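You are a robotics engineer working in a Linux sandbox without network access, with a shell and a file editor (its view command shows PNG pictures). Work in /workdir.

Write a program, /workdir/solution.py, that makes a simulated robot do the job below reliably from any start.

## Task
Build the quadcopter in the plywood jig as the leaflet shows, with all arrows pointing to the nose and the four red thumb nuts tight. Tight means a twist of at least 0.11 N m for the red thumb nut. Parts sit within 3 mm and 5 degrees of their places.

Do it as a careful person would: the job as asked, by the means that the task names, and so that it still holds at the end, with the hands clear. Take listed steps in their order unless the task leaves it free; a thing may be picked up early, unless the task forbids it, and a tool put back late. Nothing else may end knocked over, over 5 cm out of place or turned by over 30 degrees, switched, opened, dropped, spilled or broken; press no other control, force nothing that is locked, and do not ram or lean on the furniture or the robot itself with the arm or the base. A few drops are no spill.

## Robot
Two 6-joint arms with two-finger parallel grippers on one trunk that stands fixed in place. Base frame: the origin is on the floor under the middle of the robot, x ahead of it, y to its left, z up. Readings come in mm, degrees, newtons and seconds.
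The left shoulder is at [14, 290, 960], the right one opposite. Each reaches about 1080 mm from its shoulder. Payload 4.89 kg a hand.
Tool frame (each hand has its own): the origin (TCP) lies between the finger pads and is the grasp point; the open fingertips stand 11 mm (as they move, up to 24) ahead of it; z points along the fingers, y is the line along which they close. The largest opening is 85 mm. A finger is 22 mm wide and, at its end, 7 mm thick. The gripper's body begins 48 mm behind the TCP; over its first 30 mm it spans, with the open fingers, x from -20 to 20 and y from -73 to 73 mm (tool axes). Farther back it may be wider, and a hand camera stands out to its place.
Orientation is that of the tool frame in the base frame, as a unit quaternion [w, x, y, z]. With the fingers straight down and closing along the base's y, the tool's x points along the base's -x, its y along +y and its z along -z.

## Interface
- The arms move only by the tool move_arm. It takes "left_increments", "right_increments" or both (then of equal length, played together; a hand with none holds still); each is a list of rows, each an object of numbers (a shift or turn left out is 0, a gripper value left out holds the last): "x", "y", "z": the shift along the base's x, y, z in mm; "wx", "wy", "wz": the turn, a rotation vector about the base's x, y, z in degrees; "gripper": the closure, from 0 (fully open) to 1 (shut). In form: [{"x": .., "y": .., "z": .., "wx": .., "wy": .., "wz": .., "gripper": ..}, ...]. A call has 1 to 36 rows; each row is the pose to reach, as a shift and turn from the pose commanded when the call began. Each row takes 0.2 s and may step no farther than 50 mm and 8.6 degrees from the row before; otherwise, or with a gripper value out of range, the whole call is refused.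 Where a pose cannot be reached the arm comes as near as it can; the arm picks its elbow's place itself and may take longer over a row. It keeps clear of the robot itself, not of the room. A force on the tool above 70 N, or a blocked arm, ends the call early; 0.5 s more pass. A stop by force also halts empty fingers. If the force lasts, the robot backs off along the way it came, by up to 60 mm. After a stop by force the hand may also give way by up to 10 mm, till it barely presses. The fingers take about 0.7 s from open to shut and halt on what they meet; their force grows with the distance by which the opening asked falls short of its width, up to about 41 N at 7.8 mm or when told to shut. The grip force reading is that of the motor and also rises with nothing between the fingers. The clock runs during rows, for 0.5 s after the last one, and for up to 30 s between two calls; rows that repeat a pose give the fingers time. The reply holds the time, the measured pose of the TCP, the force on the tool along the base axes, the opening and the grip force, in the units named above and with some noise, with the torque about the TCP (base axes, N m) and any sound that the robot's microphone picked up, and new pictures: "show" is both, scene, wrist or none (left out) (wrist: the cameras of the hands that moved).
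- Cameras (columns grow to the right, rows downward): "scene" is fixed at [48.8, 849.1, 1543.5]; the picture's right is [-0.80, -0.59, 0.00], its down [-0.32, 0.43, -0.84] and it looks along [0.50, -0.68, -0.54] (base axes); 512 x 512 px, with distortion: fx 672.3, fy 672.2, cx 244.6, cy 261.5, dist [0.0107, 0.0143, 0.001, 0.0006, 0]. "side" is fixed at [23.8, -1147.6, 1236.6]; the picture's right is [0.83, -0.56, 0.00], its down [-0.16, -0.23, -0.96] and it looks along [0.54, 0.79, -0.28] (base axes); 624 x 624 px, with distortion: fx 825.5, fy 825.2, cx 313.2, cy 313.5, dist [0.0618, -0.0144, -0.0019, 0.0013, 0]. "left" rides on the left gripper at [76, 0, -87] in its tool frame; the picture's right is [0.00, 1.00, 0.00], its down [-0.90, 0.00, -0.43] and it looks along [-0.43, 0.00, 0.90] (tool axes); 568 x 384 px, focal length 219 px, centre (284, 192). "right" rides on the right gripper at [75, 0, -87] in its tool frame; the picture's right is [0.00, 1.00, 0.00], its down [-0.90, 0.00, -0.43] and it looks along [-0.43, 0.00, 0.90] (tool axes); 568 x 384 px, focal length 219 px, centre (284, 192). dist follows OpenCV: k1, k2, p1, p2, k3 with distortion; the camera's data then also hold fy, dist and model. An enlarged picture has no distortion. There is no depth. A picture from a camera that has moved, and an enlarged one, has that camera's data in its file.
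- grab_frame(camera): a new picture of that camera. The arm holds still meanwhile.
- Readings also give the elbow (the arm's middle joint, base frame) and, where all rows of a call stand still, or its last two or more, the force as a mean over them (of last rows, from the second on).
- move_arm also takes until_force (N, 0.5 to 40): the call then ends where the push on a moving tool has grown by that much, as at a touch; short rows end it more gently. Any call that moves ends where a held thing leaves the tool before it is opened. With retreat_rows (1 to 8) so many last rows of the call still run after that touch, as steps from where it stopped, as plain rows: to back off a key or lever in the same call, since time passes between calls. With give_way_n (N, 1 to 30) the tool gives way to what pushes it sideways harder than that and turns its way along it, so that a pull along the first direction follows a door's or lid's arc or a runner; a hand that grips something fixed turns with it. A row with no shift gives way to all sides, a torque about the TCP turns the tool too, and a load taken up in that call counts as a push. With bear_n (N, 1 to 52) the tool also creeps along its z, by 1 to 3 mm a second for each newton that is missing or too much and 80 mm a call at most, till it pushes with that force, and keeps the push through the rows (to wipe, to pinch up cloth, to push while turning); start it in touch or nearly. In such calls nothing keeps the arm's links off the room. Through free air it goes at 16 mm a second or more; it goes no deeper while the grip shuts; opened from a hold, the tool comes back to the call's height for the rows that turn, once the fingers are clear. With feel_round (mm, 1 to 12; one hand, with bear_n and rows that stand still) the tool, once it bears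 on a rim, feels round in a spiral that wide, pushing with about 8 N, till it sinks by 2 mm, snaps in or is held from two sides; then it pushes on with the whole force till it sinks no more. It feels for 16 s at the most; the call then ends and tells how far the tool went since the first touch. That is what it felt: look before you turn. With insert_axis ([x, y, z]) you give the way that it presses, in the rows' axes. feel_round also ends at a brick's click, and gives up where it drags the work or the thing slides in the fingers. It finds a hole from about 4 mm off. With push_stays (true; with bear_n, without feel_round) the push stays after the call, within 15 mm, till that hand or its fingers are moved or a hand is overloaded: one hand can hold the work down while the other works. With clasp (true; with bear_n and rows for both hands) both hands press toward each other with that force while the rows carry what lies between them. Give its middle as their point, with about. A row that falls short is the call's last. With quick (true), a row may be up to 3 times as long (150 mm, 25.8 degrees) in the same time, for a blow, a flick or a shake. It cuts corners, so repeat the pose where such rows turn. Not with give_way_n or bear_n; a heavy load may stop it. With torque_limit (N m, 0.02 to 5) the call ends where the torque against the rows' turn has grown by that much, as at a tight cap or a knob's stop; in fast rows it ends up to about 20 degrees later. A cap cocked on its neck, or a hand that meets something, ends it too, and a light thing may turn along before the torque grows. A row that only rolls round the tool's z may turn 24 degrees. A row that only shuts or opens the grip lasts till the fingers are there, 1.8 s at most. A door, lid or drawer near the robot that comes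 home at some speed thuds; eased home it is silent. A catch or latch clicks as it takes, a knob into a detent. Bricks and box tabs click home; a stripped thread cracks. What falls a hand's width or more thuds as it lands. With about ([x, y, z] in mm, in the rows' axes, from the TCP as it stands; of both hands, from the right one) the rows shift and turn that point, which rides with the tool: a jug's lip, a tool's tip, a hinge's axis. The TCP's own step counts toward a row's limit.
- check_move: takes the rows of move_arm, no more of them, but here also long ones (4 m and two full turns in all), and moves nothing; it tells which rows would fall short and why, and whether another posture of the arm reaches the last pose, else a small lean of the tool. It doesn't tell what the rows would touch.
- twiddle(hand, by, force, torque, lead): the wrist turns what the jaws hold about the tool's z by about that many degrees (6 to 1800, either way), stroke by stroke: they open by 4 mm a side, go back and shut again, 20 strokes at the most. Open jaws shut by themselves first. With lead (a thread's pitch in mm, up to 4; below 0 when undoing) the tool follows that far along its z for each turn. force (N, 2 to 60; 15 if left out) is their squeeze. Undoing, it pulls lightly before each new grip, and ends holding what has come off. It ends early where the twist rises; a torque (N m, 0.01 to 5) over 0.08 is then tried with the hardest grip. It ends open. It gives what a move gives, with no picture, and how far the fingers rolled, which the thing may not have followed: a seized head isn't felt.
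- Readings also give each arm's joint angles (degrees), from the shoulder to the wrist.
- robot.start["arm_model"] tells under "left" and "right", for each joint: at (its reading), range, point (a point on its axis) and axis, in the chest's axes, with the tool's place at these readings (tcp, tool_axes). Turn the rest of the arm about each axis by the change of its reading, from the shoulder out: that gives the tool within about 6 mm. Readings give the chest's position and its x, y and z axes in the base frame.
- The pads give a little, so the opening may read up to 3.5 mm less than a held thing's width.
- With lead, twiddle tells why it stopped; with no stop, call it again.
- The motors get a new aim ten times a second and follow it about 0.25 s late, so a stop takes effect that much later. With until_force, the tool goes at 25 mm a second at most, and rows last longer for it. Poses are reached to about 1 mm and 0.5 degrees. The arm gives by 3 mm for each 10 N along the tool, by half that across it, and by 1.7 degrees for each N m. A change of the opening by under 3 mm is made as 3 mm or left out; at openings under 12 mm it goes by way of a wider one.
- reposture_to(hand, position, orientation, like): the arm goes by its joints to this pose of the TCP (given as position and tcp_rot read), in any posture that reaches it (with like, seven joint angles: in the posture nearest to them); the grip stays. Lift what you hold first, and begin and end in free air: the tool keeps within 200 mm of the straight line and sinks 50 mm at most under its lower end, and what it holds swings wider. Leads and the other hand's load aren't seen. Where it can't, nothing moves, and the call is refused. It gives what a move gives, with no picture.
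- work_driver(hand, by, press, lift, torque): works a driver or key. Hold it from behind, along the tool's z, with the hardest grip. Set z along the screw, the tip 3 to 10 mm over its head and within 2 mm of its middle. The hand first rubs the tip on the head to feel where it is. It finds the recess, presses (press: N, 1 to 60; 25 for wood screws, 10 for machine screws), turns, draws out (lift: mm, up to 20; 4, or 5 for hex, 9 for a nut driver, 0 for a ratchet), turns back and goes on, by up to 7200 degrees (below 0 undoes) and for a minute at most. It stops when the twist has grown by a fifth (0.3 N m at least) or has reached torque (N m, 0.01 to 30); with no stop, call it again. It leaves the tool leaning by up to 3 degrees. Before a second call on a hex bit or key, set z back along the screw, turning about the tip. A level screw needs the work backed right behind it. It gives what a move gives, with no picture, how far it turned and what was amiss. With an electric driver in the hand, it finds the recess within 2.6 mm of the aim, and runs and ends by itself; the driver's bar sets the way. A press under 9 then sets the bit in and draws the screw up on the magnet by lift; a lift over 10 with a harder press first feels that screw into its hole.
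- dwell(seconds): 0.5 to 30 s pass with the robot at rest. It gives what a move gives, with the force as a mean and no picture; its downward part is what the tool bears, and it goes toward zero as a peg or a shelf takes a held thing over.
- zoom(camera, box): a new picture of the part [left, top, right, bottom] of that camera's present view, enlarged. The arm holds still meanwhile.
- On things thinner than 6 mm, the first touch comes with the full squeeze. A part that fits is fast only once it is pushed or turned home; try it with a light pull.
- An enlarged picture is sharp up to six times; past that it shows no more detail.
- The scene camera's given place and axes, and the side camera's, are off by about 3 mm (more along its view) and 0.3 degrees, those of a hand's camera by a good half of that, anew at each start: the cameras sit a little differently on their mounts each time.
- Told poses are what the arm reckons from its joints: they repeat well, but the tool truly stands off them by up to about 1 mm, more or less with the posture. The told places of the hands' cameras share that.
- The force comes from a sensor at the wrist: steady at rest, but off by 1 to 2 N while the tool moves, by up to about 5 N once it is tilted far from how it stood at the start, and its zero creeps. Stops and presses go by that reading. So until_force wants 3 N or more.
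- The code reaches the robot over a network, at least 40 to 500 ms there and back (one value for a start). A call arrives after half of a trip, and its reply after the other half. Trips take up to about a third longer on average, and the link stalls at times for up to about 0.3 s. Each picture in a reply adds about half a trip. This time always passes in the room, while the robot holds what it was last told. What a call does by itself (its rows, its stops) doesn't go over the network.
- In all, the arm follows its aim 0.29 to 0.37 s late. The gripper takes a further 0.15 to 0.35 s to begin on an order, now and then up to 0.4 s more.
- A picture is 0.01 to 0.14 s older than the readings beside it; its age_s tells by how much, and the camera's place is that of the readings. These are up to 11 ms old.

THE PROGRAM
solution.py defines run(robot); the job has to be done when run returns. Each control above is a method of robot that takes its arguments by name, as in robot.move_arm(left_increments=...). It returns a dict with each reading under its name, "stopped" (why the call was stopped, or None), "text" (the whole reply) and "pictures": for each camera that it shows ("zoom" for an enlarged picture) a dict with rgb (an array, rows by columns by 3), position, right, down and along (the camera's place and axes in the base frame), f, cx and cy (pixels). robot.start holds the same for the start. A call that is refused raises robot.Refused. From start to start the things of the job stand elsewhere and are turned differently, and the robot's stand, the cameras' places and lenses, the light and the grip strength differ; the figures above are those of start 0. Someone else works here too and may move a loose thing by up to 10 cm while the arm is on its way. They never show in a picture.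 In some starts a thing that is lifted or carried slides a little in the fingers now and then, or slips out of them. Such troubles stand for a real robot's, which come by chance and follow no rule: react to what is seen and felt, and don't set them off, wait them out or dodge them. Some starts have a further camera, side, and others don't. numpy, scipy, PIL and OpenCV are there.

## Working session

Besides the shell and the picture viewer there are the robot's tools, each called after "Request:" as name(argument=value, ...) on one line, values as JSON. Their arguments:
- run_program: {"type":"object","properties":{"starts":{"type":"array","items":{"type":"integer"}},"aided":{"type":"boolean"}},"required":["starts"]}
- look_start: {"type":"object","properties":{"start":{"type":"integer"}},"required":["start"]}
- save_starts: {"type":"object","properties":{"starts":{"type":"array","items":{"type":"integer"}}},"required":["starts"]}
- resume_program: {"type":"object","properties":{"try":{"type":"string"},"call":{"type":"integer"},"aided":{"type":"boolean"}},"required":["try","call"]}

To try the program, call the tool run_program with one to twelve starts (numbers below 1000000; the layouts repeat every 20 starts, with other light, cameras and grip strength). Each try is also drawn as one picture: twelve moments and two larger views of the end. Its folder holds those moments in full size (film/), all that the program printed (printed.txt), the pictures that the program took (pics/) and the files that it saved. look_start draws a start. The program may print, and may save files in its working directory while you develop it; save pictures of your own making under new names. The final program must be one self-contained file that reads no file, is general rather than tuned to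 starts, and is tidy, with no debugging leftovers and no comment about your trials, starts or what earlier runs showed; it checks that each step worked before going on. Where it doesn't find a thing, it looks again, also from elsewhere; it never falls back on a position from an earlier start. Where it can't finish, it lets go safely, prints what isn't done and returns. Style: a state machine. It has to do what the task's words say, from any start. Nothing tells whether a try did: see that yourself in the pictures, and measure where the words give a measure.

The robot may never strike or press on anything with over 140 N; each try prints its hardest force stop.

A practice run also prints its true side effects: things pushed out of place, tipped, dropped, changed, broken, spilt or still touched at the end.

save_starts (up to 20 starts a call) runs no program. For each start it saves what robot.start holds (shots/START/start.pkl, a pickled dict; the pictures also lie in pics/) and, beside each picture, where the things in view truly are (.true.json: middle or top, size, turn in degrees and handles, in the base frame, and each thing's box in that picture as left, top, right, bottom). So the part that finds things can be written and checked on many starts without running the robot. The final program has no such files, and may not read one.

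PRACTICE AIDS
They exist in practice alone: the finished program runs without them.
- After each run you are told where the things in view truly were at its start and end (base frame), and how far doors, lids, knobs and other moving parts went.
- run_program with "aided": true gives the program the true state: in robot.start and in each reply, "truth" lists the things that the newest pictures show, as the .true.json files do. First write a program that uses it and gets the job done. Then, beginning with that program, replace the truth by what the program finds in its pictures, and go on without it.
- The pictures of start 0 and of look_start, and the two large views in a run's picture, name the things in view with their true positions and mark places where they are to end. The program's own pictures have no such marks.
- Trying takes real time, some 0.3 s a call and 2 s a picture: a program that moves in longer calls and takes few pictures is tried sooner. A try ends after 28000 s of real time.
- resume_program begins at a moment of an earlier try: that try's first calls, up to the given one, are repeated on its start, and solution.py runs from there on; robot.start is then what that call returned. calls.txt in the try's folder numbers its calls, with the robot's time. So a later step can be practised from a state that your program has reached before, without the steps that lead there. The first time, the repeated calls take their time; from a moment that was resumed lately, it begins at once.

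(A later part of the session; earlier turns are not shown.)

```bash
cd /workdir; cat src/20_shapes.py src/30_models.py
```

```text
# ---------------------------------------------------------------- shapes

COLOUR = {name: np.array(rgb, float) for name, rgb in {
    "black": (25, 26, 30), "grey": (95, 95, 102), "white": (200, 200, 200),
    "ground": (140, 140, 110), "wood": (165, 130, 85), "orange": (205, 95, 30),
    "blue": (35, 80, 165), "yellow": (200, 165, 30), "gold": (175, 130, 35),
    "purple": (75, 35, 115), "green": (25, 100, 45), "red": (165, 25, 25),
    "bench": (120, 150, 130), "paper": (190, 160, 170)}.items()}

Edges = namedtuple("Edges", "points tangents walls contrast slants")
# A convex piece of one colour.
Lump = namedtuple("Lump", "colour corners")
# From where an edge counts: a range of the sine of the angle at which its wall shows.
ALWAYS, WALL_HIDDEN, WALL_IN_VIEW = (-1.0, 1.0), (-1.0, 0.1), (0.3, 1.0)


def arc(x, y, radius, start=0, end=360):
    angles = np.radians(np.linspace(start, end, max(4, int(abs(end - start) / 12))))
    return [(x + radius * np.cos(a), y + radius * np.sin(a)) for a in angles]


def rectangle(x0, x1, y0, y1):
    return [(x1, y0), (x1, y1), (x0, y1), (x0, y0), (x1, y0)]


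def rounded(x, y, radius):
    """A rectangle about the origin with half sides x and y and round corners."""
    a, b = x - radius, y - radius
    return mirrored(arc(a, b, radius, 0, 90) + arc(-a, b, radius, 90, 180))


def arrow(tail, neck, tip, shaft, head):
    return mirrored([(tip, 0), (neck, head), (neck, shaft), (tail, shaft)])


def mirrored(left_half):
    """A closed outline from its left half, which runs from the nose to the tail."""
    return left_half + [(x, -y) for x, y in reversed(left_half)] + left_half[:1]


def corners(x, y):
    return [(x, y), (-x, y), (-x, -y), (x, -y)]


def outline(path, z, inner, outer, wall=0.0, step=1.5, slants=ALWAYS):
    """Edge samples along a path at height z with the colour `inner` to its left.

    `outer` may name several colours.  With the same colour on both sides, any step in colour
    counts.  `wall` is how far the inner colour runs down the side, for silhouettes.
    """
    path = np.array(path, float)
    legs = np.diff(path, axis=0)
    lengths = np.linalg.norm(legs, axis=1)
    path, legs, lengths = path[:-1][lengths > 1e-6], legs[lengths > 1e-6], lengths[lengths > 1e-6]
    ends = np.cumsum(lengths)
    count = max(int(round(ends[-1] / step)), 2 if len(legs) == 1 else 12)
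    along = (np.arange(count) + 0.5) * ends[-1] / count
    leg = np.searchsorted(ends, along)
    tangents = unit(legs[leg])
    points = path[leg] + tangents * (along - ends[leg] + lengths[leg])[:, None]
    contrast = unit(sum(unit(COLOUR[inner] - COLOUR[name]) for name in outer.split()))
    return Edges(np.c_[points, np.full(count, z)], np.c_[tangents, np.zeros(count)], np.full(count, float(wall)),
                 np.tile(contrast, (count, 1)), np.tile(slants, (count, 1)))


def hole(x, y, radius, z, around, within, wall=0.0):
    return outline(arc(x, y, radius, 360, 0), z, around, within, wall, step=1.0)


def flanks(left_path, z, inner, outer, wall=0.0):
    """An open outline on the left side, running tailward, and its mirror image."""
    right_path = [(x, -y) for x, y in reversed(left_path)]
    return joined([outline(path, z, inner, outer, wall) for path in (left_path, right_path)])


def moved(edges, pose):
    return edges._replace(points=apply(pose, edges.points), tangents=edges.tangents @ pose[:3, :3].T)


def joined(pieces):
    return Edges(*(np.concatenate(column) for column in zip(*pieces)))


def spots(xs, ys, z):
    """A grid of points at height z, mirrored to both sides."""
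    return np.array([(x, side * y, z) for x in xs for y in ys for side in (1, -1)], float)


def ring_spots(x, radius, z):
    return np.array([(a, b, z) for a, b in arc(x, 0, radius)[::3]])


def block(x0, x1, y0, y1, z0, z1):
    return [[x0, y0, z0], [x1, y1, z1]]


def column(x, y, radius, z0, z1):
    return block(x - radius, x + radius, y - radius, y + radius, z0, z1)


def drum(x, y, radius, z0, z1):
    """Two crossed blocks that enclose an upright cylinder more closely than one."""
    return [block(x - a, x + a, y - b, y + b, z0, z1) for a, b in itertools.permutations((radius, 0.71 * radius))]


def corner_points(blocks):
    return np.array([point for low, high in np.asarray(blocks, float) for point in itertools.product(*zip(low, high))])


def slab(colour, *bounds):
    return Lump(colour, corner_points([block(*bounds)]))


def rod(colour, start, end, radius, end_radius=None):
    ring = np.array(arc(0, 0, 1, 0, 348)[::2]) @ np.linalg.svd([np.subtract(end, start)])[2][1:]
    return Lump(colour, np.r_[start + radius * ring, end + (end_radius or radius) * ring])


def hidden(eye, points, bodies):
    """Which points a body hides from the eye.  A body is (pose, blocks)."""
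    result = np.zeros(len(points), bool)
    for pose, blocks in bodies:
        local = inverse(pose)
        start = apply(local, eye)
        rays = apply(local, points) - start
        rays[np.abs(rays) < 1e-9] = 1e-9
        crossings = (np.asarray(blocks)[:, :, None, :] - start) / rays
        enter, leave = crossings.min(1).max(2), crossings.max(1).min(2)
        short_of_point = 1 - 0.5 / np.linalg.norm(rays, axis=1)
        result |= ((enter < leave) & (enter < short_of_point) & (leave > 0)).any(0)
    return result

# ---------------------------------------------------------------- the gripper

WIDE_OPEN, FINGER_WIDTH = 85.0, 22.0
FINGERS_DOWN = turn(y=180)
# The camera, the box opposite it and the wrist, in the tool frame.
HAND_BLOCKS = [block(38, 98, -14, 14, -125, -80), block(-57, -38, -23, 23, -140, -77), block(-62, 62, -62, 62, -305, -185)]


def fingertip_lead(opening):
    """How far the fingertips stand ahead of the TCP."""
    return np.sqrt(57.5 ** 2 - (opening / 2 - 5.5) ** 2) - 33.1


def gripper_blocks(opening, margin=0.0):
    """The palm, the fingers and their linkage in the tool frame."""
    tip, inner = fingertip_lead(opening), opening / 2
    blocks = [block(-38, 38, -38, 38, -190, -75), block(-20, 20, -20, 20, -75, -48)]
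    for x, near, far, z0, z1 in ((11, inner, inner + 7.5, tip - 38, tip),
                                 (9, inner + 6, inner + 14, tip - 38, tip - 17),
                                 (13.5, inner + 1, inner + 27, tip - 55, tip - 36),
                                 (20, min(inner, 14), max(inner + 31, 62), -90, tip - 46)):
        blocks += [block(-x, x, near, far, z0, z1), block(-x, x, -far, -near, z0, z1)]
    return np.array(blocks, float) + np.array([[-margin], [margin]])


def open_gripper_edges():
    """Straight edges of the open pads and of the palm, as the hand's camera sees them."""
    dark_on_left = [((-10.39, -42.44, -24.77), (-11.11, -42.79, 4.53)), ((-6.18, -42.82, 11.96), (5.15, -42.68, 11.63)),
                    ((9.53, -43.66, 10.26), (9.10, -50.05, 10.92)), ((11.14, -44.10, 5.29), (11.15, -44.10, -24.85)),
                    ((10.91, -49.39, -24.60), (11.15, -49.21, 5.19)), ((10.77, -7.81, -48.20), (10.85, -14.85, -48.25)),
                    ((10.65, -0.53, -50.09), (10.66, -6.84, -48.41)), ((10.36, -15.38, -48.60), (10.05, -15.46, -50.10))]
    lines = np.array(dark_on_left)
    lines = np.concatenate([lines, lines[:, ::-1] * [1, -1, 1]])
    starts, legs = lines[:, :1], lines[:, 1:] - lines[:, :1]
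    points = (starts + legs * np.linspace(0.04, 0.96, 12)[:, None]).reshape(-1, 3)
    return Edges(points, np.repeat(unit(legs[:, 0]), 12, axis=0), np.zeros(len(points)),
                 np.tile(unit([-1, -1, -1]), (len(points), 1)), np.tile(ALWAYS, (len(points), 1)))


# ---------------------------------------------------------------- the jig and the parts

# edges: for measuring.  blocks: the room it takes.  looks: (colour, points) pairs for finding
# it upright, where "-colour" means any other colour.  lumps: for finding it in any attitude,
# the most telling one first.
Model = namedtuple("Model", "edges blocks looks lumps round", defaults=[False])

STUDS, POSTS, RINGS = corners(32, 32), corners(15.25, 15.25), corners(106.07, 106.07)
STUD_TOP, POST_TOP, PIN_TOP = 49.0, 32.5, 17.5
POD_X, TRANSMITTER_X = 63.0, -61.0
BOARD_THICKNESS, RAIL_TOP = 12.0, 8.0
PLATE_THICKNESS, BEAM_THICKNESS, DECK_THICKNESS = 2.5, 6.0, 2.0
ESC_HEIGHT, SPACER_HEIGHT, NUT_HEIGHT = 11.0, 30.0, 12.0

NEST = [block(-78, 78, -17, 17, 0, RAIL_TOP), block(78.3, 85.3, -14, 14, 0, 14), block(-85.3, -78.3, -14, 14, 0, 14),
        block(58, 73, 18.3, 25.3, 0, 14), block(58, 73, -25.3, -18.3, 0, 14),
        block(-73, -58, 23.3, 30.3, 0, 14), block(-73, -58, -30.3, -23.3, 0, 14)]
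JIG = Model(
    joined([outline(arc(x, y, 20.85), 0, "orange" if x > 0 else "blue", "wood", step=3) for x, y in RINGS]
           + [outline(arc(x, y, 17.97), 0, "wood", "orange" if x > 0 else "blue", step=3) for x, y in RINGS]
           + [outline(arrow(90, 106.5, 121, 4, 11.6), 0, "black", "wood")]),
    [block(-128, 128, -128, 128, -BOARD_THICKNESS, 0), *NEST],
    [("white", spots(range(-72, 73, 12), (0, 12), RAIL_TOP)), ("wood", spots(range(-45, 46, 15), (28, 40), 0)),
     ("wood", spots((-120, -95, 95), (25, 45), 0)), ("black", spots((96, 103, 109, 112), (1.5,), 0)),
     ("-wood", spots((-140, 140), (0, 40, 80), -BOARD_THICKNESS))],
    [slab("steel", *np.transpose(bounds).ravel()) for bounds in NEST])


def eared_edges(left_nose, z):
    """The outline that the stud plate and the deck share, but for the nose."""
    ears = [flanks([(x + 7.9, 26)] + arc(x, 32, 7.9, 0, 180) + [(x - 7.9, 26)], z, "black", "ground", z) for x in (32, -32)]
    sides = [flanks(path, z, "black", "ground", z) for path in (
        [(77.9, 0)] + left_nose, [(21, 22.9), (-21, 22.9)], [(-43, 22.9)] + arc(-73.9, 18.9, 4, 90, 180) + [(-77.9, 0)])]
    return ears + sides


def eared_blocks(z):
    return [block(-78, 78, -23, 23, 0, z), block(24, 40, -40, 40, 0.1, z - 0.1), block(-40, -24, -40, 40, 0.1, z - 0.1)]


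def eared_lumps(z):
    return [slab("black", *np.transpose(bounds).ravel()) for bounds in eared_blocks(z)]


BESIDE_EARS = np.r_[spots((-70, -50, -12, 0, 12, 50, 70), (29,), 1), spots((-84, 84), (0, 12), 1)]

PLATE = Model(
    joined(eared_edges(arc(73.9, 13.9, 4, 0, 90) + [(52, 17.9), (46, 22.9), (43, 22.9)], PLATE_THICKNESS)
           + [outline(arrow(32.9, 39.4, 47.5, 2.3, 6), PLATE_THICKNESS, "white", "black", step=1)]),
    eared_blocks(PLATE_THICKNESS) + [column(x, y, 2, 0, STUD_TOP) for x, y in STUDS]
    + [column(x, y, 1.5, 0, POST_TOP) for x, y in POSTS]
    + [column(x, y, 1.5, 0, PIN_TOP) for x, y in ((POD_X, 13), (POD_X, -13), (TRANSMITTER_X, 10), (TRANSMITTER_X, -10))],
    [("black", spots((-72, -50, -30, -5, 5, 25, 56, 72), (3, 13), 2)), ("black", spots((-32, 32), (26, 36), 2)),
     ("white", spots((36, 40, 42), (0.5,), 2.5)), ("-black", BESIDE_EARS)],
    eared_lumps(PLATE_THICKNESS) + [slab("steel", 33, 45, -3.5, 3.5, 0.5, 2.7)]
    + [rod("steel", (x, y, 2), (x, y, STUD_TOP), 2) for x, y in STUDS])

DECK = Model(
    joined(eared_edges(arc(73.9, 18.9, 4, 0, 90) + [(43, 22.9)], DECK_THICKNESS)
           + [hole(x, y, 2.3, DECK_THICKNESS, "black", "ground", DECK_THICKNESS) for x, y in STUDS]
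           + [outline(rectangle(-54.8, 54.8, -17.8, 17.8), 4.6, "grey", "black", step=3)]),
    eared_blocks(DECK_THICKNESS) + [block(-55, 55, -18, 18, 0, 5)],
    [("black", spots((-73, -61, 61, 73), (4, 16), 2)), ("black", spots((-32, 32), (25, 37), 2)),
     ("grey", spots(range(-48, 49, 16), (3, 13), 5)), ("-black", BESIDE_EARS)],
    [slab("steel", -54.8, 54.8, -17.8, 17.8, 1, 4.6)] + eared_lumps(DECK_THICKNESS))


def motor_arm(colour):
    """An arm's origin is where the middle of the quadcopter will be."""
    top = BEAM_THICKNESS - 0.2
    sides = [flanks(path, top, "black", "ground", top) for path in (
        [(102, 6.55), (90.5, 6.8)], [(72, 7.1), (50, 7.5), (18, 7.3)], [(14.55, 4.5), (14.55, 0)])]
    holes = [hole(21.57, 0, 1.85, top, "black", "ground", top), hole(45.25, 0, 2.2, top, "black", "ground", top)]
    bands = [outline(rectangle(x, x + 15.5, -7.2, 7.2), 7.6, colour, "black", slants=WALL_HIDDEN) for x in (73.45, 103.45)]
    plug = outline(rectangle(57.2, 65.1, -4.6, 4.6), 8.15, "yellow", "black", step=1, slants=WALL_HIDDEN)
    return Model(
        joined(sides + holes + bands + [plug, outline(arc(150, 0, 16), 25.5, colour, "grey", step=4, slants=WALL_HIDDEN)]),
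        [block(14.5, 135, -7.5, 7.5, 0, top), block(57, 119, -7.2, 7.2, 0, 8), *drum(150, 0, 16.5, -10.5, 26),
         column(150, 0, 3, 26, 40)],
        [(colour, spots((77, 85, 107, 115), (3.5,), 7.5)), (colour, ring_spots(150, 14, 25.5)),
         ("black", spots((19, 29, 37, 52), (3.5,), top)), ("yellow", spots((61,), (1,), 8.2)),
         ("-black", np.r_[spots((20, 40, 60, 96), (14,), top), spots((7,), (2,), top)])],
        [rod(colour, (150, 0, 9.5), (150, 0, 25.7), 16), rod(colour, (150, 0, 0), (150, 0, -10.5), 12.5, 7.5),
         rod("black", (150, 0, 0), (150, 0, 9.5), 16.5, 15), slab("black", 14.5, 136, -7.2, 7.2, 0, top),
         slab("yellow", 57.2, 65.1, -4.6, 4.6, 5, 8.2), rod("steel", (150, 0, 25), (150, 0, 39), 2.5)]
        + [slab(colour, x, x + 15.5, -7.4, 7.4, -0.5, 7.6) for x in (73.45, 103.45)])


ESC = Model(
    joined([outline(arrow(-9, -0.9, 9, 2.7, 7.5), 9.5, "black", "gold", step=1)]
           + [outline(arc(x, y, 3.35), 10.4, "blue", "gold", 0.8, step=1) for x, y in POSTS]
           + [hole(x, y, 1.8, 10.4, "blue", "black") for x, y in POSTS]),
    [block(-21, 21, -21, 21, 0, 10.5), block(-31, -21, -10, 10, 0, 10)],
    [("gold", np.r_[spots((-9, 0, 9), (11, 18), 10), spots((13, 18), (3, 8), 10)]),
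     ("black", spots((-7, -3, 1, 4), (0.5,), 10)), ("-gold", spots((-15.25, 15.25), (15.25,), 10)),
     ("black", spots((-26,), (2, 6), 8)), ("-gold", np.r_[spots((-12, 12), (29,), 5), spots((29,), (4, 14), 5)])],
    [slab("yellow", -21, 21, -21, 21, 0, 9.4), slab("black", -9, 5, -3.5, 3.5, 9, 9.6), rod("black", (-26, -10, 5), (-26, 10, 5), 5)]
    + [rod("blue", (x, y, 9), (x, y, 10.4), 3.3) for x, y in POSTS])

FLIGHT_CONTROLLER = Model(
    joined([outline(arrow(-4.6, 1.45, 8.7, 2.1, 5.2), 7.5, "white", "black", step=1)]
           + [hole(x, y, 1.8, 8.3, "blue", "black") for x, y in POSTS]
           + [outline(rectangle(-11.3, 11.3, y, y + 4.5), 8.15, "white", "purple", 3.7) for y in (15, -19.5)]),
    [block(-19.5, 19.5, -19.5, 19.5, 0, 8.5)],
    [("purple", np.r_[spots((13,), (1, 7), 4.5), spots((-10, -17), (8.5,), 4.5), spots((-9, 9), (12.5,), 4.5)]),
     ("white", spots((-8, 0, 8), (17.2,), 8)), ("white", spots((-2, 1, 3), (0.3,), 7.5)),
     ("-purple", spots((-15,), (1, 2), 7.5)), ("-purple", np.r_[spots((-12, 12), (26,), 4), spots((-26, 26), (8,), 4)])],
    [slab("purple", -19.5, 19.5, -19.5, 19.5, 2.8, 4.5), slab("black", -6.5, 10.5, -7, 7, 4, 7.3),
     slab("steel", -4.6, 7, -2.5, 2.5, 7, 7.5), slab("steel", -19.7, -13.5, -4, 4, 4, 7.5), slab("black", -12, 12, -12, 12, 1, 3)]
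    + [slab("steel", *bounds) for a in (15, -19.6) for bounds in ((-11.3, 11.3, a, a + 4.6, 4, 8.2), (a, a + 4.6, -11.3, 11.3, 0, 3))]
    + [rod("blue", (x, y, 0), (x, y, 8.3), 3.3) for x, y in POSTS])

POD = Model(
    joined([flanks([(10, 8.95), (-10, 8.95)], 24.6, "black", "yellow"),
            flanks([(11, 10)] + rounded(11, 17.5, 3.5)[:14] + [(-11, 10)], 24.4, "yellow", "ground", 24.4)]
           + [hole(0, y, 1.9, 24.5, "yellow", "black") for y in (13, -13)]),
    [block(-11, 11, -17.5, 17.5, 0, 24.5), block(11, 22, -7, 7, 8, 23)],
    [("yellow", spots((-7, -4, 4, 7), (11.5, 15), 24.5)), ("-yellow", spots((-8, 0, 8), (2, 6), 24.5)),
     ("black", spots((15, 18), (1, 3), 20)), ("-black", np.r_[spots((-17,), (2,), 20), spots((-17,), (2,), 0)])],
    [slab("yellow", -11, 11, -17.5, 17.5, 0, 24.4), slab("black", -11.2, 11.2, -9, 9, 4.5, 24.6), rod("black", (9, 0, 13), (19, 0, 17.5), 6.5)])

TRANSMITTER = Model(
    joined([outline(rounded(14, 15.95, 3), 10.85, "green", "ground black", 11.15, slants=(-0.5, 1))]
           + [hole(0, y, 1.93, 11.05, "green", "black") for y in (10, -10)]
           + [outline([(x + 0.5 * way, -14 * way), (x + 0.5 * way, 14 * way)], 13.2, "green", "black", step=3, slants=WALL_IN_VIEW)
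              for x in (-12, -9, -6, 6, 9, 12) for way in (1, -1)]
           + [outline([(12.5 * way, -14 * way), (12.5 * way, 14 * way)], 13.2, "green", "ground black", slants=(-1, -0.62))
              for way in (1, -1)]),
    [block(-14, 14, -16, 16, 0, 11.5), block(-36, -14, -3, 3, 4, 22), block(-49, -34, -6, 6, 16, 31)],
    [("green", spots((-10, -6, 6, 10), (4, 12), 11.4)), ("black", spots((-44, -40), (0, 2), 26)),
     ("-green", np.r_[spots((-8, 8), (25,), 6), spots((23,), (3, 11), 6)])],
    [slab("green", -14, 14, -16, 16, 0, 12), rod("black", (-16, 0, 8), (-36, 0, 20), 1.7), rod("black", (-36, 0, 20), (-46, 0, 26), 6)])

SPACER = Model(
    joined([hole(0, 0, 2.26, SPACER_HEIGHT, "white", "black"),
            outline(arc(0, 0, 5.95), SPACER_HEIGHT, "grey", "grey", step=1),
            outline(arc(0, 0, 5.95), 0.1, "grey", "grey", step=1, slants=WALL_IN_VIEW)]),
    [column(0, 0, 6, 0, SPACER_HEIGHT)],
    [("steel", ring_spots(0, 4.3, SPACER_HEIGHT)), ("pit", spots((0,), (0,), SPACER_HEIGHT)),
     ("-steel", ring_spots(0, 11, SPACER_HEIGHT)), ("-black", ring_spots(0, 11, SPACER_HEIGHT))],
    [rod("steel", (0, 0, 0), (0, 0, SPACER_HEIGHT), 6), rod("pit", (0, 0, -0.1), (0, 0, SPACER_HEIGHT + 0.1), 2.2)], round=True)

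NUT = Model(
    joined([hole(0, 0, 2.7, NUT_HEIGHT - 0.1, "red", "black"),
            outline(arc(0, 0, 7.8), NUT_HEIGHT - 0.5, "red", "ground black", 8.2, step=1)]),
    [column(0, 0, 8, 0, NUT_HEIGHT)],
    [("red", ring_spots(0, 5.2, NUT_HEIGHT)), ("-red", ring_spots(0, 15, NUT_HEIGHT / 2)),
     ("pit", spots((0,), (0,), NUT_HEIGHT))],
    [rod("red", (0, 0, 3), (0, 0, NUT_HEIGHT), 7.9), rod("red", (0, 0, 0), (0, 0, 3), 5),
     rod("pit", (0, 0, -0.1), (0, 0, NUT_HEIGHT + 0.1), 2.6)], round=True)

MODELS = {"stud plate": PLATE, "orange arm": motor_arm("orange"), "blue arm": motor_arm("blue"),
          "speed controller": ESC, "flight controller": FLIGHT_CONTROLLER, "video transmitter": TRANSMITTER,
          "camera pod": POD, "spacer": SPACER, "battery deck": DECK, "thumb nut": NUT}
# These may lie on a tray, a ledge or a slant: their usual height over the bench.
LONG_PARTS = {"stud plate": 13, "orange arm": 16, "blue arm": 16, "battery deck": 14}
NEARLY_SYMMETRIC = {"stud plate", "flight controller", "camera pod"}
END_FOR_END = shift(z=SPACER_HEIGHT) @ turn(x=180)  # a spacer is the same either way up

# The leaflet leans behind the jig.  Its origin is the middle of its foot, with x down the sheet.
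LEAFLET = Model(
    joined([outline([(0, -212), (0, 212)], 0, "paper", "bench", step=6),
            outline([(0, 212), (-200, 212)], 0, "paper", "bench", step=3)]),
    [block(-305, 0, -214, 214, -200, 2)], [], [])
LEAFLET_SHEET = block(-305, 3, -215, 215, -1, 1)
# In the jig's frame: the bench, the wall behind it and the test rig to the left.
FURNITURE = [block(-350, 205, -700, 455, -60, -BOARD_THICKNESS), block(-600, -345, -700, 700, -60, 600),
             block(-345, -100, -700, -385, -60, 110)]

# ---------------------------------------------------------------- the leaflet's steps


class Seat:
    """Where a part belongs, in the stud plate's frame, and how far above that it meets what guides it."""

    def __init__(self, kind, x, y, z, guide_top, yaw=0.0):
        self.kind, self.pose, self.rise = kind, level_pose(x, y, z, yaw), guide_top - z


BEAM_TOP = PLATE_THICKNESS + BEAM_THICKNESS
DECK_LEVEL = BEAM_TOP + SPACER_HEIGHT
STEPS = [
    [Seat("stud plate", 0, 0, 0, 6.0)],
    [Seat("orange arm" if x > 0 else "blue arm", 0, 0, PLATE_THICKNESS, STUD_TOP, np.degrees(np.arctan2(y, x)))
     for x, y in STUDS],
    [Seat("speed controller", 0, 0, BEAM_TOP, POST_TOP)],
    [Seat("flight controller", 0, 0, BEAM_TOP + ESC_HEIGHT, POST_TOP)],
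    [Seat("video transmitter", TRANSMITTER_X, 0, PLATE_THICKNESS, PIN_TOP),
     Seat("camera pod", POD_X, 0, PLATE_THICKNESS, PIN_TOP)],
    [Seat("spacer", x, y, BEAM_TOP, STUD_TOP) for x, y in STUDS],
    [Seat("battery deck", 0, 0, DECK_LEVEL, STUD_TOP)],
    [Seat("thumb nut", x, y, DECK_LEVEL + DECK_THICKNESS, STUD_TOP) for x, y in STUDS]]
SEATS = [seat for step in STEPS for seat in step]
COUNTS = Counter(seat.kind for seat in SEATS)
```

```bash
cd /workdir; cat src/40_vision.py src/45_finding.py src/47_fallen.py
```

```text
# ---------------------------------------------------------------- pictures

CAMERA = shift(75.0, 0.0, -87.2) @ turn(y=-25.46) @ turn(z=90)
PICTURE_SIZE = np.array([568, 384])
FOCAL = 219.4

Fit = namedtuple("Fit", "pose support count")


class View:
    """A hand camera's picture.  `mount` is the camera's true pose in the tool frame."""

    def __init__(self, picture, mount=CAMERA, opening=None):
        u, _, vt = np.linalg.svd(np.array([picture["right"], picture["down"], picture["along"]]).T)
        told = shift(*picture["position"])
        told[:3, :3] = u @ vt
        self.tool = told @ inverse(CAMERA)
        self.camera = self.tool @ mount
        self.fingers = [] if opening is None else [(self.tool, gripper_blocks(opening, margin=1.5))]
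        self.focal = picture["f"]
        self.centre = np.array([picture["cx"], picture["cy"]]) - 0.5
        self.rgb = np.asarray(picture["rgb"])
        self.smooth = cv2.GaussianBlur(self.rgb.astype(np.float32), (0, 0), 0.8)

    @property
    def eye(self):
        return place(self.camera)

    def depth(self, points):
        return np.maximum((points - self.eye) @ self.camera[:3, 2], 1e-3)

    def project(self, points):
        local = (points - self.eye) @ self.camera[:3, :2]
        return self.centre + self.focal * local / self.depth(points)[..., None]

    def rays(self, pixels):
        flat = (np.asarray(pixels, float) - self.centre) / self.focal
        return flat @ self.camera[:3, :2].T + self.camera[:3, 2]

    def on_level(self, pixels, z):
        rays = self.rays(pixels)
        return self.eye + rays * ((z - self.eye[2]) / np.minimum(rays[..., 2:], -1e-3))

    def contains(self, pixels, margin=0):
        size = np.array(self.rgb.shape[1::-1])
        return ((pixels >= margin) & (pixels <= size - 1 - margin)).all(-1)

    def sees(self, points, bodies=(), margin=2):
        seen = self.contains(self.project(points), margin)
        if seen.any():
            seen[seen] = ~hidden(self.eye, points[seen], [*self.fingers, *bodies])
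        return seen


def sample(image, pixels):
    pixels = np.clip(pixels, -10, 5000).astype(np.float32)
    return cv2.remap(image, pixels[..., 0], pixels[..., 1], cv2.INTER_LINEAR, borderMode=cv2.BORDER_REPLICATE)


def match_edges(view, edges, pose, reach, bodies):
    """Look across each visible edge sample, up to `reach` mm, for its step in colour.

    Gives for each sample its place (part frame), the eye, the unit normal of the plane through
    the eye and the step found, and a weight: 0 where there was no step.
    """
    eye = apply(inverse(pose), view.eye)
    outward = np.cross(edges.tangents, UP)
    slant = (unit(eye - edges.points) * outward).sum(1)
    local = edges.points - np.outer(edges.walls * (slant > 0), UP)
    points = apply(pose, local)
    seen = view.sees(points, bodies, margin=4) & (edges.slants[:, 0] <= slant) & (slant <= edges.slants[:, 1])
    if not seen.any():
        return np.zeros((0, 3)), np.zeros((0, 3)), np.zeros((0, 3)), np.zeros(0)
    local, points = local[seen], points[seen]
    pixels = view.project(points)
    along = unit(view.project(points + 0.05 * edges.tangents[seen] @ pose[:3, :3].T) - pixels)
    across = np.c_[along[:, 1], -along[:, 0]]
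    scale = view.focal / np.median(view.depth(points))
    span = max(reach * scale, 2.0)
    offsets = np.arange(-span - 1.5, span + 1.6, 0.5)
    lines = pixels[:, None] + offsets[:, None] * across[:, None]
    side = along[:, None] * min(0.3 * scale, 2.0)
    profile = sum(sample(view.smooth, lines + k * side) for k in (-1, 0, 1)) / 3
    change, offsets, contrast = (profile[:, 4:] - profile[:, :-4]) / 2, offsets[2:-2], edges.contrast[seen, None]
    slope = np.where(contrast.any(2), (change * contrast).sum(2), np.linalg.norm(change, axis=2))
    before, here, after = slope[:, :-2], slope[:, 1:-1], slope[:, 2:]
    peaks = np.where((here >= before) & (here > after), np.maximum(here, 0), 0)
    best = np.argmax(np.sqrt(peaks) * np.exp(-0.5 * (offsets[1:-1] / span) ** 2), axis=1)
    row = np.arange(len(best))
    a, b, c = before[row, best], here[row, best], after[row, best]
    found = pixels + across * (offsets[1 + best] + 0.25 * (a - c) / np.minimum(a - 2 * b + c, -1e-6))[:, None]
    normals = unit(np.cross(view.rays(found), view.rays(found + along)))
    return local, np.tile(view.eye, (len(local), 1)), normals, np.clip((peaks[row, best] - 2.0) / 6.0, 0, 1)


def fit_pieces(pieces, pose, spread, reaches, expected=None, axes=np.eye(3)):
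    """Refine a pose so that its edges lie on those in the views.

    A piece is (view, edges, the bodies that may hide them).  `spread` is how far the pose may
    be expected to lie from `expected`, along and about `axes`.  The fit's support is the share
    of the visible samples that found their edge.
    """
    expected = pose if expected is None else expected
    frame = np.kron(np.eye(2), axes)
    stiffness = frame @ np.diag(1 / np.array(spread, float) ** 2) @ frame.T
    for reach in reaches:
        matches = [match_edges(view, edges, pose, reach, bodies) for view, edges, bodies in pieces]
        local, eyes, normals, weights = (np.concatenate(column) for column in zip(*matches))
        if len(local) < 8:
            return Fit(pose, 0.0, len(local))
        for _ in range(4):
            points = apply(pose, local)
            errors = ((points - eyes) * normals).sum(1)
            slopes = np.c_[normals, np.radians(np.cross(points - place(pose), normals))]
            trust = weights / (1 + (errors / (0.3 * reach)) ** 2) ** 2 / 0.4 ** 2
            step = np.linalg.solve(slopes.T @ (slopes * trust[:, None]) + stiffness,
                                   -slopes.T @ (trust * errors) - stiffness @ difference(pose, expected))
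            pose = nudged(pose, step)
    return Fit(pose, float(np.mean((weights > 0.2) & (np.abs(errors) < 0.4))), len(local))


def fit_edges(edges, pose, views, spread, reaches, bodies=(), **prior):
    return fit_pieces([(view, edges, bodies) for view in views], pose, spread, reaches, **prior)


def camera_mount(pictures):
    """The camera's pose on the hand from pictures of the open fingers, or None."""
    views, edges = [View(picture) for picture in pictures], open_gripper_edges()
    tool = views[0].tool
    fits = []
    for guess in sorted(itertools.product((0, -3, 3), repeat=3), key=norm):
        fits.append(fit_edges(edges, tool @ shift(*guess), views, spread=(3, 3, 3, 0.3, 0.3, 0.3),
                              reaches=(3, 2, 1, 0.6, 0.3, 0.2), expected=tool))
        if fits[-1].support > 0.93:
            break
    best = max(fits, key=lambda fit: fit.support)
    return inverse(best.pose) @ views[0].camera if best.support > 0.8 else None

# ---------------------------------------------------------------- finding things by their colours

BENCH_TINT = np.array([0.865, 1.0, 0.915])
# A colour's hue, that hue's tolerance and its least strength, with the bench as grey.
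HUES = {"red": (0, 17, 0.7), "yellow": (-74, 15, 0.6), "gold": (-68, 16, 0.55), "green": (-142, 25, 0.5),
        "blue": (127, 22, 0.4), "purple": (55, 22, 0.35), "wood": (-38, 20, 0.22)}
UNSEEN = 0.3
BOARD_LEVEL = 752.0  # first guess at the height of the jig's board

Match = namedtuple("Match", "score pose")


def ramp(values, zero, one):
    return np.clip((values - zero) / (one - zero), 0, 1).astype(np.float32)


def casts(red, blue):
    """Colour differences from the bench as pink against green, and warm against cool."""
    return 0.68 * red + 0.73 * blue, 0.73 * red - 0.68 * blue


class Colours:
    """For each pixel of a view, how well it shows each named colour (0 to 1), and whether it is free of fingers and bodies."""

    def __init__(self, view, bodies=()):
        self.view = view
        logs = np.log((view.smooth + 4) / self.bench_colour(view))
        self.red, self.blue = logs[..., 0] - logs[..., 1], logs[..., 2] - logs[..., 1]
        self.light = logs.max(2)
        self.maps = {}
        rows, columns = np.mgrid[2:view.rgb.shape[0]:4, 2:view.rgb.shape[1]:4]
        far = view.eye + 900 * view.rays(np.c_[columns.ravel(), rows.ravel()])
        free = ~hidden(view.eye, far, [*view.fingers, *bodies]).reshape(rows.shape)
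        self.free = cv2.resize(free.astype(np.float32), view.rgb.shape[1::-1])

    @staticmethod
    def bench_colour(view):
        """The bench's colour in this picture, estimated where too little of it shows."""
        pixels = view.smooth[::5, ::5].reshape(-1, 3) + 4
        bright = pixels[pixels[:, 1] > 0.5 * np.percentile(pixels[:, 1], 85)]
        pink, warm = casts(*np.log(bright / bright[:, 1:2] / BENCH_TINT).T[::2])
        likely = (np.abs(pink) < 0.12) & (np.abs(warm) < 0.17)
        if likely.sum() < 0.06 * len(pixels):
            return BENCH_TINT * np.median(bright[:, 1])
        return np.median(bright[likely & (pink < np.percentile(pink[likely], 8) + 0.06)], axis=0)

    def __getitem__(self, name):
        if name not in self.maps:
            self.maps[name] = 1 - self[name[1:]] if name.startswith("-") else self.classify(name)
        return self.maps[name]

    def classify(self, name):
        strength = np.hypot(self.red, self.blue)
        if name == "black":
            return ramp(self.light, -0.5, -0.85)
        if name == "pit":
            width = 2 * int(4 * self.view.focal / (self.view.eye[2] - BOARD_LEVEL)) + 1
            disc = cv2.getStructuringElement(cv2.MORPH_ELLIPSE, (width, width))
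            depth = cv2.morphologyEx(self.light.astype(np.float32), cv2.MORPH_BLACKHAT, disc)
            return ramp(cv2.dilate(depth, np.ones((width // 3, width // 3))), 0.15, 0.5)
        lit = ramp(self.light, -1.35, -1.1)
        if name == "orange":
            return ramp(self.red, 0.5, 0.65) * ramp(self.blue / np.maximum(self.red, 0.1), -0.45, -0.65) * lit
        if name in HUES:
            hue, tolerance, least = HUES[name]
            off_hue = np.abs(wrap(np.degrees(np.arctan2(self.blue, self.red)) - hue))
            shade = ramp(strength, 0.9, 0.65) * self["-black"] if name == "wood" else lit * self["-orange"]
            return ramp(off_hue, 1.5 * tolerance, 0.8 * tolerance) * ramp(strength, 0.7 * least, 1.1 * least) * shade
        pink, warm = casts(self.red, self.blue)
        neutral = ramp(np.hypot(pink - 0.16, 0.45 * (warm - 0.07)), 0.13, 0.075)  # sun and shade change the warmth
        if name == "white":
            return neutral * ramp(self.light, -0.25, 0.05)
        return neutral * self["-black"] * (ramp(self.light, 0.35, 0.1) if name == "grey" else 1)


def plan_view(colours, name, xs, ys, z):
    """How well each cell of a level grid at height z shows a colour, in the given views."""
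    points = np.stack(np.meshgrid(xs, ys, [z], indexing="ij"), -1)[:, :, 0]
    total, weight = np.full(points.shape[:2], 1e-3 * UNSEEN, np.float32), np.full(points.shape[:2], 1e-3, np.float32)
    for shades in colours:
        view = shades.view
        pixels = view.project(points)
        seen = sample(shades.free, pixels) * view.contains(pixels)
        blur = 0.35 * (xs[1] - xs[0]) * view.focal / max(view.eye[2] - z, 50)
        total += seen * sample(cv2.GaussianBlur(shades[name], (0, 0), blur), pixels)
        weight += seen
    return total / weight


def match_looks(model, colours, low, high, z, cell):
    """For each cell between two corners, the best score and heading of an upright model there."""
    middle = np.r_[np.concatenate([points for _, points in model.looks])[:, :2].mean(0), 0].round()
    looks = [(name, points - middle) for name, points in model.looks]
    radius = max(np.hypot(points[:, 0], points[:, 1]).max() for _, points in looks)
    border = int(radius / cell) + 2
    size = np.maximum(np.ceil((np.asarray(high) - low) / cell).astype(int), 1)
    xs, ys = (low[k] + cell * np.arange(-border, size[k] + border) for k in (0, 1))
    levels = {(name, level) for name, points in looks for level in points[:, 2]}
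    plans = {(name, level): plan_view(colours, name, xs, ys, z + level) for name, level in levels}
    yaws = [0] if model.round else np.linspace(0, 360, int(min(4.5 * radius / cell, 180)), endpoint=False)
    best, best_yaw = np.zeros(size, np.float32), np.zeros(size)
    for yaw in yaws:
        score = np.ones(size, np.float32)
        for name, points in looks:
            cells = np.rint(apply(turn(z=yaw), points)[:, :2] / cell).astype(int) + border
            score *= sum(plans[name, level][i:i + size[0], j:j + size[1]]
                         for (i, j), level in zip(cells, points[:, 2])) / len(points)
        best_yaw[score > best] = yaw
        best = np.maximum(best, score)

    def pose_at(i, j):
        return level_pose(low[0] + cell * i, low[1] + cell * j, z, best_yaw[i, j]) @ shift(*-middle)

    return best ** (1 / len(looks)), pose_at, middle


def search(model, colours, low, high, z, most=1):
    """The best few places of a model, between two corners of the bench and about height z."""
    size = np.ptp(np.concatenate([points for _, points in model.looks])[:, 0])
    coarse = np.clip(size / 14, 1.0, 4.0)
    scores, pose_at, middle = match_looks(model, colours, np.asarray(low, float), high, z, coarse)
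    matches = []
    for _ in range(most):
        i, j = np.unravel_index(np.argmax(scores), scores.shape)
        if scores[i, j] < 0.35:
            break
        centre = apply(pose_at(i, j), middle)[:2]
        cv2.circle(scores, (int(j), int(i)), int(max(12, size / 5) / coarse), 0, -1)
        fine, fine_pose_at, _ = match_looks(model, colours, centre - 1.5 * coarse, centre + 1.6 * coarse, z, coarse / 2.5)
        matches.append(Match(float(fine.max()), fine_pose_at(*np.unravel_index(np.argmax(fine), fine.shape))))
    return sorted(matches, key=lambda match: -match.score)


def looks_score(model, pose, colours, bodies=()):
    """How well the views show the model's colours at this pose (0 to 1)."""
    score = 1.0
    for name, points in model.looks:
        points = apply(pose, points)
        total, count = 0.1 * UNSEEN, 0.1
        for shades in colours:
            seen = shades.view.sees(points, bodies)
            total += sample(shades[name], shades.view.project(points)[None])[0][seen].sum()
            count += seen.sum()
        score *= total / count
    return score ** (1 / len(model.looks))


def refine(kind, pose, colours):
    """Measure a loose part near a rough pose.  Gives a Match whose score joins edges and colours."""
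    model, views = MODELS[kind], [shades.view for shades in colours]
    spread = (8, 8, 8, 5, 5, 4) if kind in LONG_PARTS else (3, 3, 0.3, 0.1, 0.1, 6)
    matches = []
    for angle, lead_in in itertools.product((0, 180) if kind in NEARLY_SYMMETRIC else (0,), ((), (6, 4, 3))):
        fit = fit_edges(model.edges, pose @ turn(z=angle), views, spread, (*lead_in, 2, 1.5, 1, 0.6, 0.4))
        shown = np.any([view.sees(apply(fit.pose, model.edges.points)) for view in views], axis=0).mean()
        matches.append(Match(float(looks_score(model, fit.pose, colours) * np.sqrt(fit.support * shown)), fit.pose))
    return max(matches, key=lambda match: match.score)


def track_held(model, view, held):
    """Measure a part between the fingers, where it may have slid or swung since it lay at `held`.

    Gives a Fit in the tool frame, and whether the part has moved.
    """
    pads = apply(inverse(held), [0, 0, 15])
    edges, expected = moved(model.edges, shift(*-pads)), view.tool @ held @ shift(*pads)
    across = view.tool[:3, 1]
    ahead = unit(np.cross(across, UP))
    axes = np.c_[ahead, across, np.cross(ahead, across)]

    def fit_from(x, z, pitch, spread):
        guess = nudged(expected, np.r_[axes @ [x, 0, z], pitch * across])
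        return fit_edges(edges, guess, [view], spread, (1.5, 1, 0.6, 0.4, 0.3), expected=expected, axes=axes)

    guesses = itertools.product((0, -3, 3), (0, -3, 3, -6), (0, -6, 6, -12, 12))
    fit = max((fit_from(*guess, (1.5, 0.15, 4, 0.2, 6, 0.3)) for guess in guesses), key=lambda fit: fit.support * fit.count)
    step = np.abs(difference(fit.pose, expected).reshape(2, 3) @ axes)
    has_moved = step[0, 0] > 0.7 or step[0, 2] > 1.0 or step[1, 1] > 1.5
    if not has_moved:
        fit = fit_from(0, 0, 0, (0.6, 0.15, 0.3, 0.2, 1.0, 0.3))
    return fit._replace(pose=inverse(view.tool) @ fit.pose @ shift(*-pads)), has_moved


def measure_on_guides(model, view, seated, rise, bodies):
    """Measure a part that should lie in its seat but may have stuck higher up."""
    return max((fit_edges(model.edges, shift(z=height) @ seated, [view], (0.4, 0.4, 3, 2, 2, 1), (1.5, 1, 0.6, 0.4), bodies)
                for height in np.arange(0, rise + 3, 2.5)),
               key=lambda fit: fit.support - 0.1 * (fit.pose[2, 3] > seated[2, 3] + 2))
# ---------------------------------------------------------------- finding a part that has fallen

# Points spread evenly over a part's surface, about its heart: the middle of its first lump.
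# shown: for each of the DIRECTIONS, which points the part itself leaves in view.
Skin = namedtuple("Skin", "heart points normals colours shown")
DIRECTIONS = Rotation.random(400, random_state=0).apply(UP)
# The stages of a search: step size, rounds, trials for each candidate, candidates kept and points on the skin.
CLIMB = ((3, 1, 1, 200, 400), (2.5, 2, 12, 60, 400), (2, 4, 24, 24, 400), (1.2, 5, 24, 10, 800), (0.6, 5, 30, 4, 2000),
         (0.3, 5, 40, 2, 2000))
ROUND_CLIMB = ((3, 2, 8, 300, 200), (1.2, 3, 6, 200, 400), (0.6, 3, 8, 50, 800), (0.4, 4, 16, 10, 2000), (0.3, 5, 30, 2, 2000))


@functools.cache
def skin_of(kind, count):
    lumps = MODELS[kind].lumps
    hulls = [ConvexHull(lump.corners) for lump in lumps]
    faces = [(hull.points[face], plane[:3], lump.colour)
             for hull, lump in zip(hulls, lumps) for face, plane in zip(hull.simplices, hull.equations)]
    triangles, normals, colours = map(np.array, zip(*faces))
    areas = np.cumsum(np.linalg.norm(np.cross(*(triangles[:, 1:] - triangles[:, :1]).swapaxes(0, 1)), axis=1))
    index = np.arange(count) + 0.5
    face = np.searchsorted(areas, index * areas[-1] / count)
    a, b = np.sqrt(index * 0.7548777 % 1), index * 0.5698403 % 1
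    points = np.einsum("nk,nkd->nd", np.c_[1 - a, a * (1 - b), a * b], triangles[face])
    normals, shown = normals[face], np.ones((len(DIRECTIONS), count), bool)
    for hull in hulls:
        planes = np.unique(hull.equations.round(6), axis=0)
        heights = np.c_[points + 0.05 * normals, np.ones(count)] @ planes.T
        for row, slopes in zip(shown, DIRECTIONS @ planes[:, :3].T):
            crossings = -heights / slopes
            row &= crossings[:, slopes < 0].max(1, initial=0) > crossings[:, slopes > 0].min(1)
    heart, outer = lumps[0].corners.mean(0), shown.any(0)
    return Skin(heart, points[outer] - heart, normals[outer], colours[face][outer], shown[:, outer])


def painting(view, layers, margin=0):
    """A picture of (label, points) layers: each one's convex hull, grown by a margin in mm, over those before."""
    image = np.zeros(view.rgb.shape[:2], np.uint8)
    for label, points in layers:
        depths = view.depth(points)
        if depths.min() > 10:
            hull = cv2.convexHull(np.rint(view.project(points)).astype(np.int32))
            cv2.fillConvexPoly(image, hull, label)
            cv2.polylines(image, [hull], True, label, int(2 * margin * view.focal / depths.mean()) + 1)
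    return image


class Evidence:
    """What a view says for and against a part's colours, pixel by pixel.

    A colour that the known (pose, lumps) things account for says nothing for the part, and they may hide it.
    """

    def __init__(self, kind, shades, known):
        self.kind, self.view = kind, shades.view
        self.layer = {name: k for k, name in enumerate(dict.fromkeys(lump.colour for lump in MODELS[kind].lumps))}
        layers = [(2 + self.layer.get(lump.colour, -1), apply(pose, lump.corners)) for pose, lumps in known for lump in lumps]
        labels = painting(self.view, sorted(layers, key=lambda layer: layer[1][:, 2].max()), margin=1.5)
        self.pro = np.array([shades.free * shades[name] * (labels != 2 + k) for name, k in self.layer.items()])
        self.con = np.array([shades.free * (1 - shades[name]) * np.float32(np.where(labels, 0.4, 1)) for name in self.layer])

    def scale(self, point):
        """Pixels for each mm at a point."""
        return self.view.focal / max(self.view.depth(point), 50)

    def spottiness(self, points, radius):
        """How much more of the part's main colour shows at points than around them."""
        sigma = radius * self.scale(points.mean((0, 1)))
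        inner, outer = (cv2.GaussianBlur(self.pro[0], (0, 0), factor * sigma) for factor in (0.5, 1.5))
        pixels = self.view.project(points)
        return sample(inner - outer, pixels), self.view.contains(pixels)

    def weigh(self, skin, rotations, hearts, blur):
        """For each pose, the sum of the evidence under the part's skin, and the most that it could be."""
        view, (rows, columns), middle = self.view, self.pro.shape[1:], hearts.mean(0)
        sigma = max(blur * self.scale(middle), 0.3)
        maps = np.concatenate([cv2.GaussianBlur(image, (0, 0), sigma) for image in self.pro - self.con])
        offsets = hearts - view.eye
        to_eye = -np.einsum("kd,kde->ke", unit(offsets), rotations)
        x, y, z = np.float32((view.camera[:3, :3].T @ rotations) @ skin.points.T + (offsets @ view.camera[:3, :3])[:, :, None]).swapaxes(0, 1)
        z = np.maximum(z, 10)
        u, v = (float(centre) + view.focal * side / z for centre, side in zip(view.centre, (x, y)))
        facing = np.maximum(to_eye @ skin.normals.T, 0)
        areas = facing * (view.depth(middle) / z) ** 2 * skin.shown[np.argmax(to_eye @ DIRECTIONS.T, axis=1)]
        areas *= (u > 0) & (u < columns - 1) & (v > 0) & (v < rows - 1)
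        if self.kind == "spacer":  # where it mirrors the ground it has the ground's colour
            areas *= ramp(2 * facing * (rotations[:, 2] @ skin.normals.T) + unit(offsets)[:, 2:], -0.4, 0.1)
        layers = np.array([rows * self.layer[name] for name in skin.colours], np.float32)
        return (areas * cv2.remap(maps, u, v + layers, cv2.INTER_LINEAR)).sum(1), areas.sum(1)

    def overlap(self, pose):
        """How many pixels of the main colour lie on the part, and how many just beside it."""
        layers = [(1, apply(pose, lump.corners)) for lump in MODELS[self.kind].lumps]
        inside, near, around = (painting(self.view, layers, margin) for margin in (0, 1.5, 6))
        return np.array([(self.pro[0] * inside).sum(), (self.pro[0] * (around - near)).sum()])


def likely_places(kind, evidence, middle, reach, level, allowed, most):
    """Where the part's heart may be, in a square of the bench.  allowed(points) rules places out."""
    radius = np.sort(np.ptp(MODELS[kind].lumps[0].corners, axis=0))[1] / 2
    xs, ys = (middle[k] + np.arange(-reach, reach, 3.0) for k in (0, 1))
    grid = np.stack(np.meshgrid(xs, ys, level + np.arange(7, 75, 6), indexing="ij"), -1)
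    values, seen = zip(*(each.spottiness(grid.reshape(len(xs), -1, 3), radius) for each in evidence))
    values = (np.sum(np.multiply(values, seen), 0) / np.maximum(np.sum(seen, 0), 1)).reshape(grid.shape[:3])
    values *= allowed(grid) * (1 - (grid[..., 2] - level) / 300)
    places = []
    while len(places) < most and values.max() > 0.1:
        places.append(grid[np.unravel_index(np.argmax(values), values.shape)])
        values[np.linalg.norm(grid[..., :2] - places[-1][:2], axis=-1) < 2 * radius + 8] = 0
    return places


def attitude_score(kind, evidence, pose):
    """How well the views show the part at a pose (0 to 1)."""
    skin = skin_of(kind, 2000)
    total, bound = np.sum([each.weigh(skin, pose[None, :3, :3], apply(pose, [skin.heart]), 0.3) for each in evidence], axis=0)[:, 0]
    on_it, beside_it = sum(each.overlap(pose) for each in evidence)
    return float(max(total, 0) / max(bound, 1) * on_it / (on_it + 2 * beside_it + 1))


def find_attitude(kind, evidence, heart, level):
    """The Match of a part that lies anyhow with its heart near a place, and nowhere below a level.

    Random attitudes climb by random steps of falling size, and ever fewer of them are kept.
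    """
    rotations = Rotation.random(300 if MODELS[kind].round else 6000, random_state=0).as_matrix()
    hearts, rng = np.tile(heart, (len(rotations), 1)), np.random.default_rng(0)
    for stride, rounds, children, keep, count in ROUND_CLIMB if MODELS[kind].round else CLIMB:
        skin = skin_of(kind, count)
        levers = np.sqrt((skin.points ** 2).sum(1).mean() - (skin.points ** 2).mean(0)) + 15 * stride * MODELS[kind].round
        for _ in range(rounds):
            shape = (len(hearts), children, 6)
            steps = stride * rng.normal(size=shape) * rng.choice([0, 0, 0.5, 1, 3], shape)
            steps[:, 0] = 0
            hearts = (hearts[:, None] + steps[..., :3] @ rotations.swapaxes(1, 2)).reshape(-1, 3)
            rotations = np.repeat(rotations, children, 0) @ Rotation.from_rotvec(steps[..., 3:].reshape(-1, 3) / levers).as_matrix()
            totals, bounds = np.sum([each.weigh(skin, rotations, hearts, 0.7 * stride) for each in evidence], axis=0)
            sunk = np.maximum(level - 1 - hearts[:, 2] - (rotations[:, 2] @ skin.points.T).min(1), 0)
            merits = (totals - 0.03 * sunk * bounds).reshape(shape[:2])
            best = (merits.argmax(1) + children * np.arange(len(merits)))[np.argsort(-merits.max(1))[:keep]]
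            rotations, hearts = rotations[best], hearts[best]
    pose = shift(*hearts[0])
    pose[:3, :3] = rotations[0]
    pose = pose @ shift(*-skin.heart)
    if kind == "spacer" and lean(pose) > 90:
        pose = pose @ END_FOR_END
    if MODELS[kind].round:  # with its y level
        pose = pose @ turn(z=np.degrees(np.arctan2(pose[2, 1], pose[2, 0])))
    return Match(attitude_score(kind, evidence, pose), pose)


def polish(kind, pose, views, bodies):
    """The Fit of the edges of a part that is about upright.  It is taken to be level unless the edges say otherwise."""
    top = MODELS[kind].lumps[0].corners
    pivot = shift(*top.mean(0)[:2], top[:, 2].max())
    edges, start = moved(MODELS[kind].edges, inverse(pivot)), pose @ pivot
    fits = []
    for guess, freedom in ((level_pose(*place(start), heading(start)), 0.1), (start, 5)):
        for variant in (np.eye(4), inverse(pivot) @ turn(z=180) @ pivot)[:1 + (kind in NEARLY_SYMMETRIC)]:
            fit = fit_edges(edges, guess @ variant, views, (2, 2, 2, freedom, freedom, 4), (3, 2, 1.5, 1, 0.6, 0.4), bodies)
            fits.append((fit.support - 0.012 * freedom, fit._replace(pose=fit.pose @ inverse(pivot))))
    return max(fits, key=lambda pair: pair[0])[1]
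```

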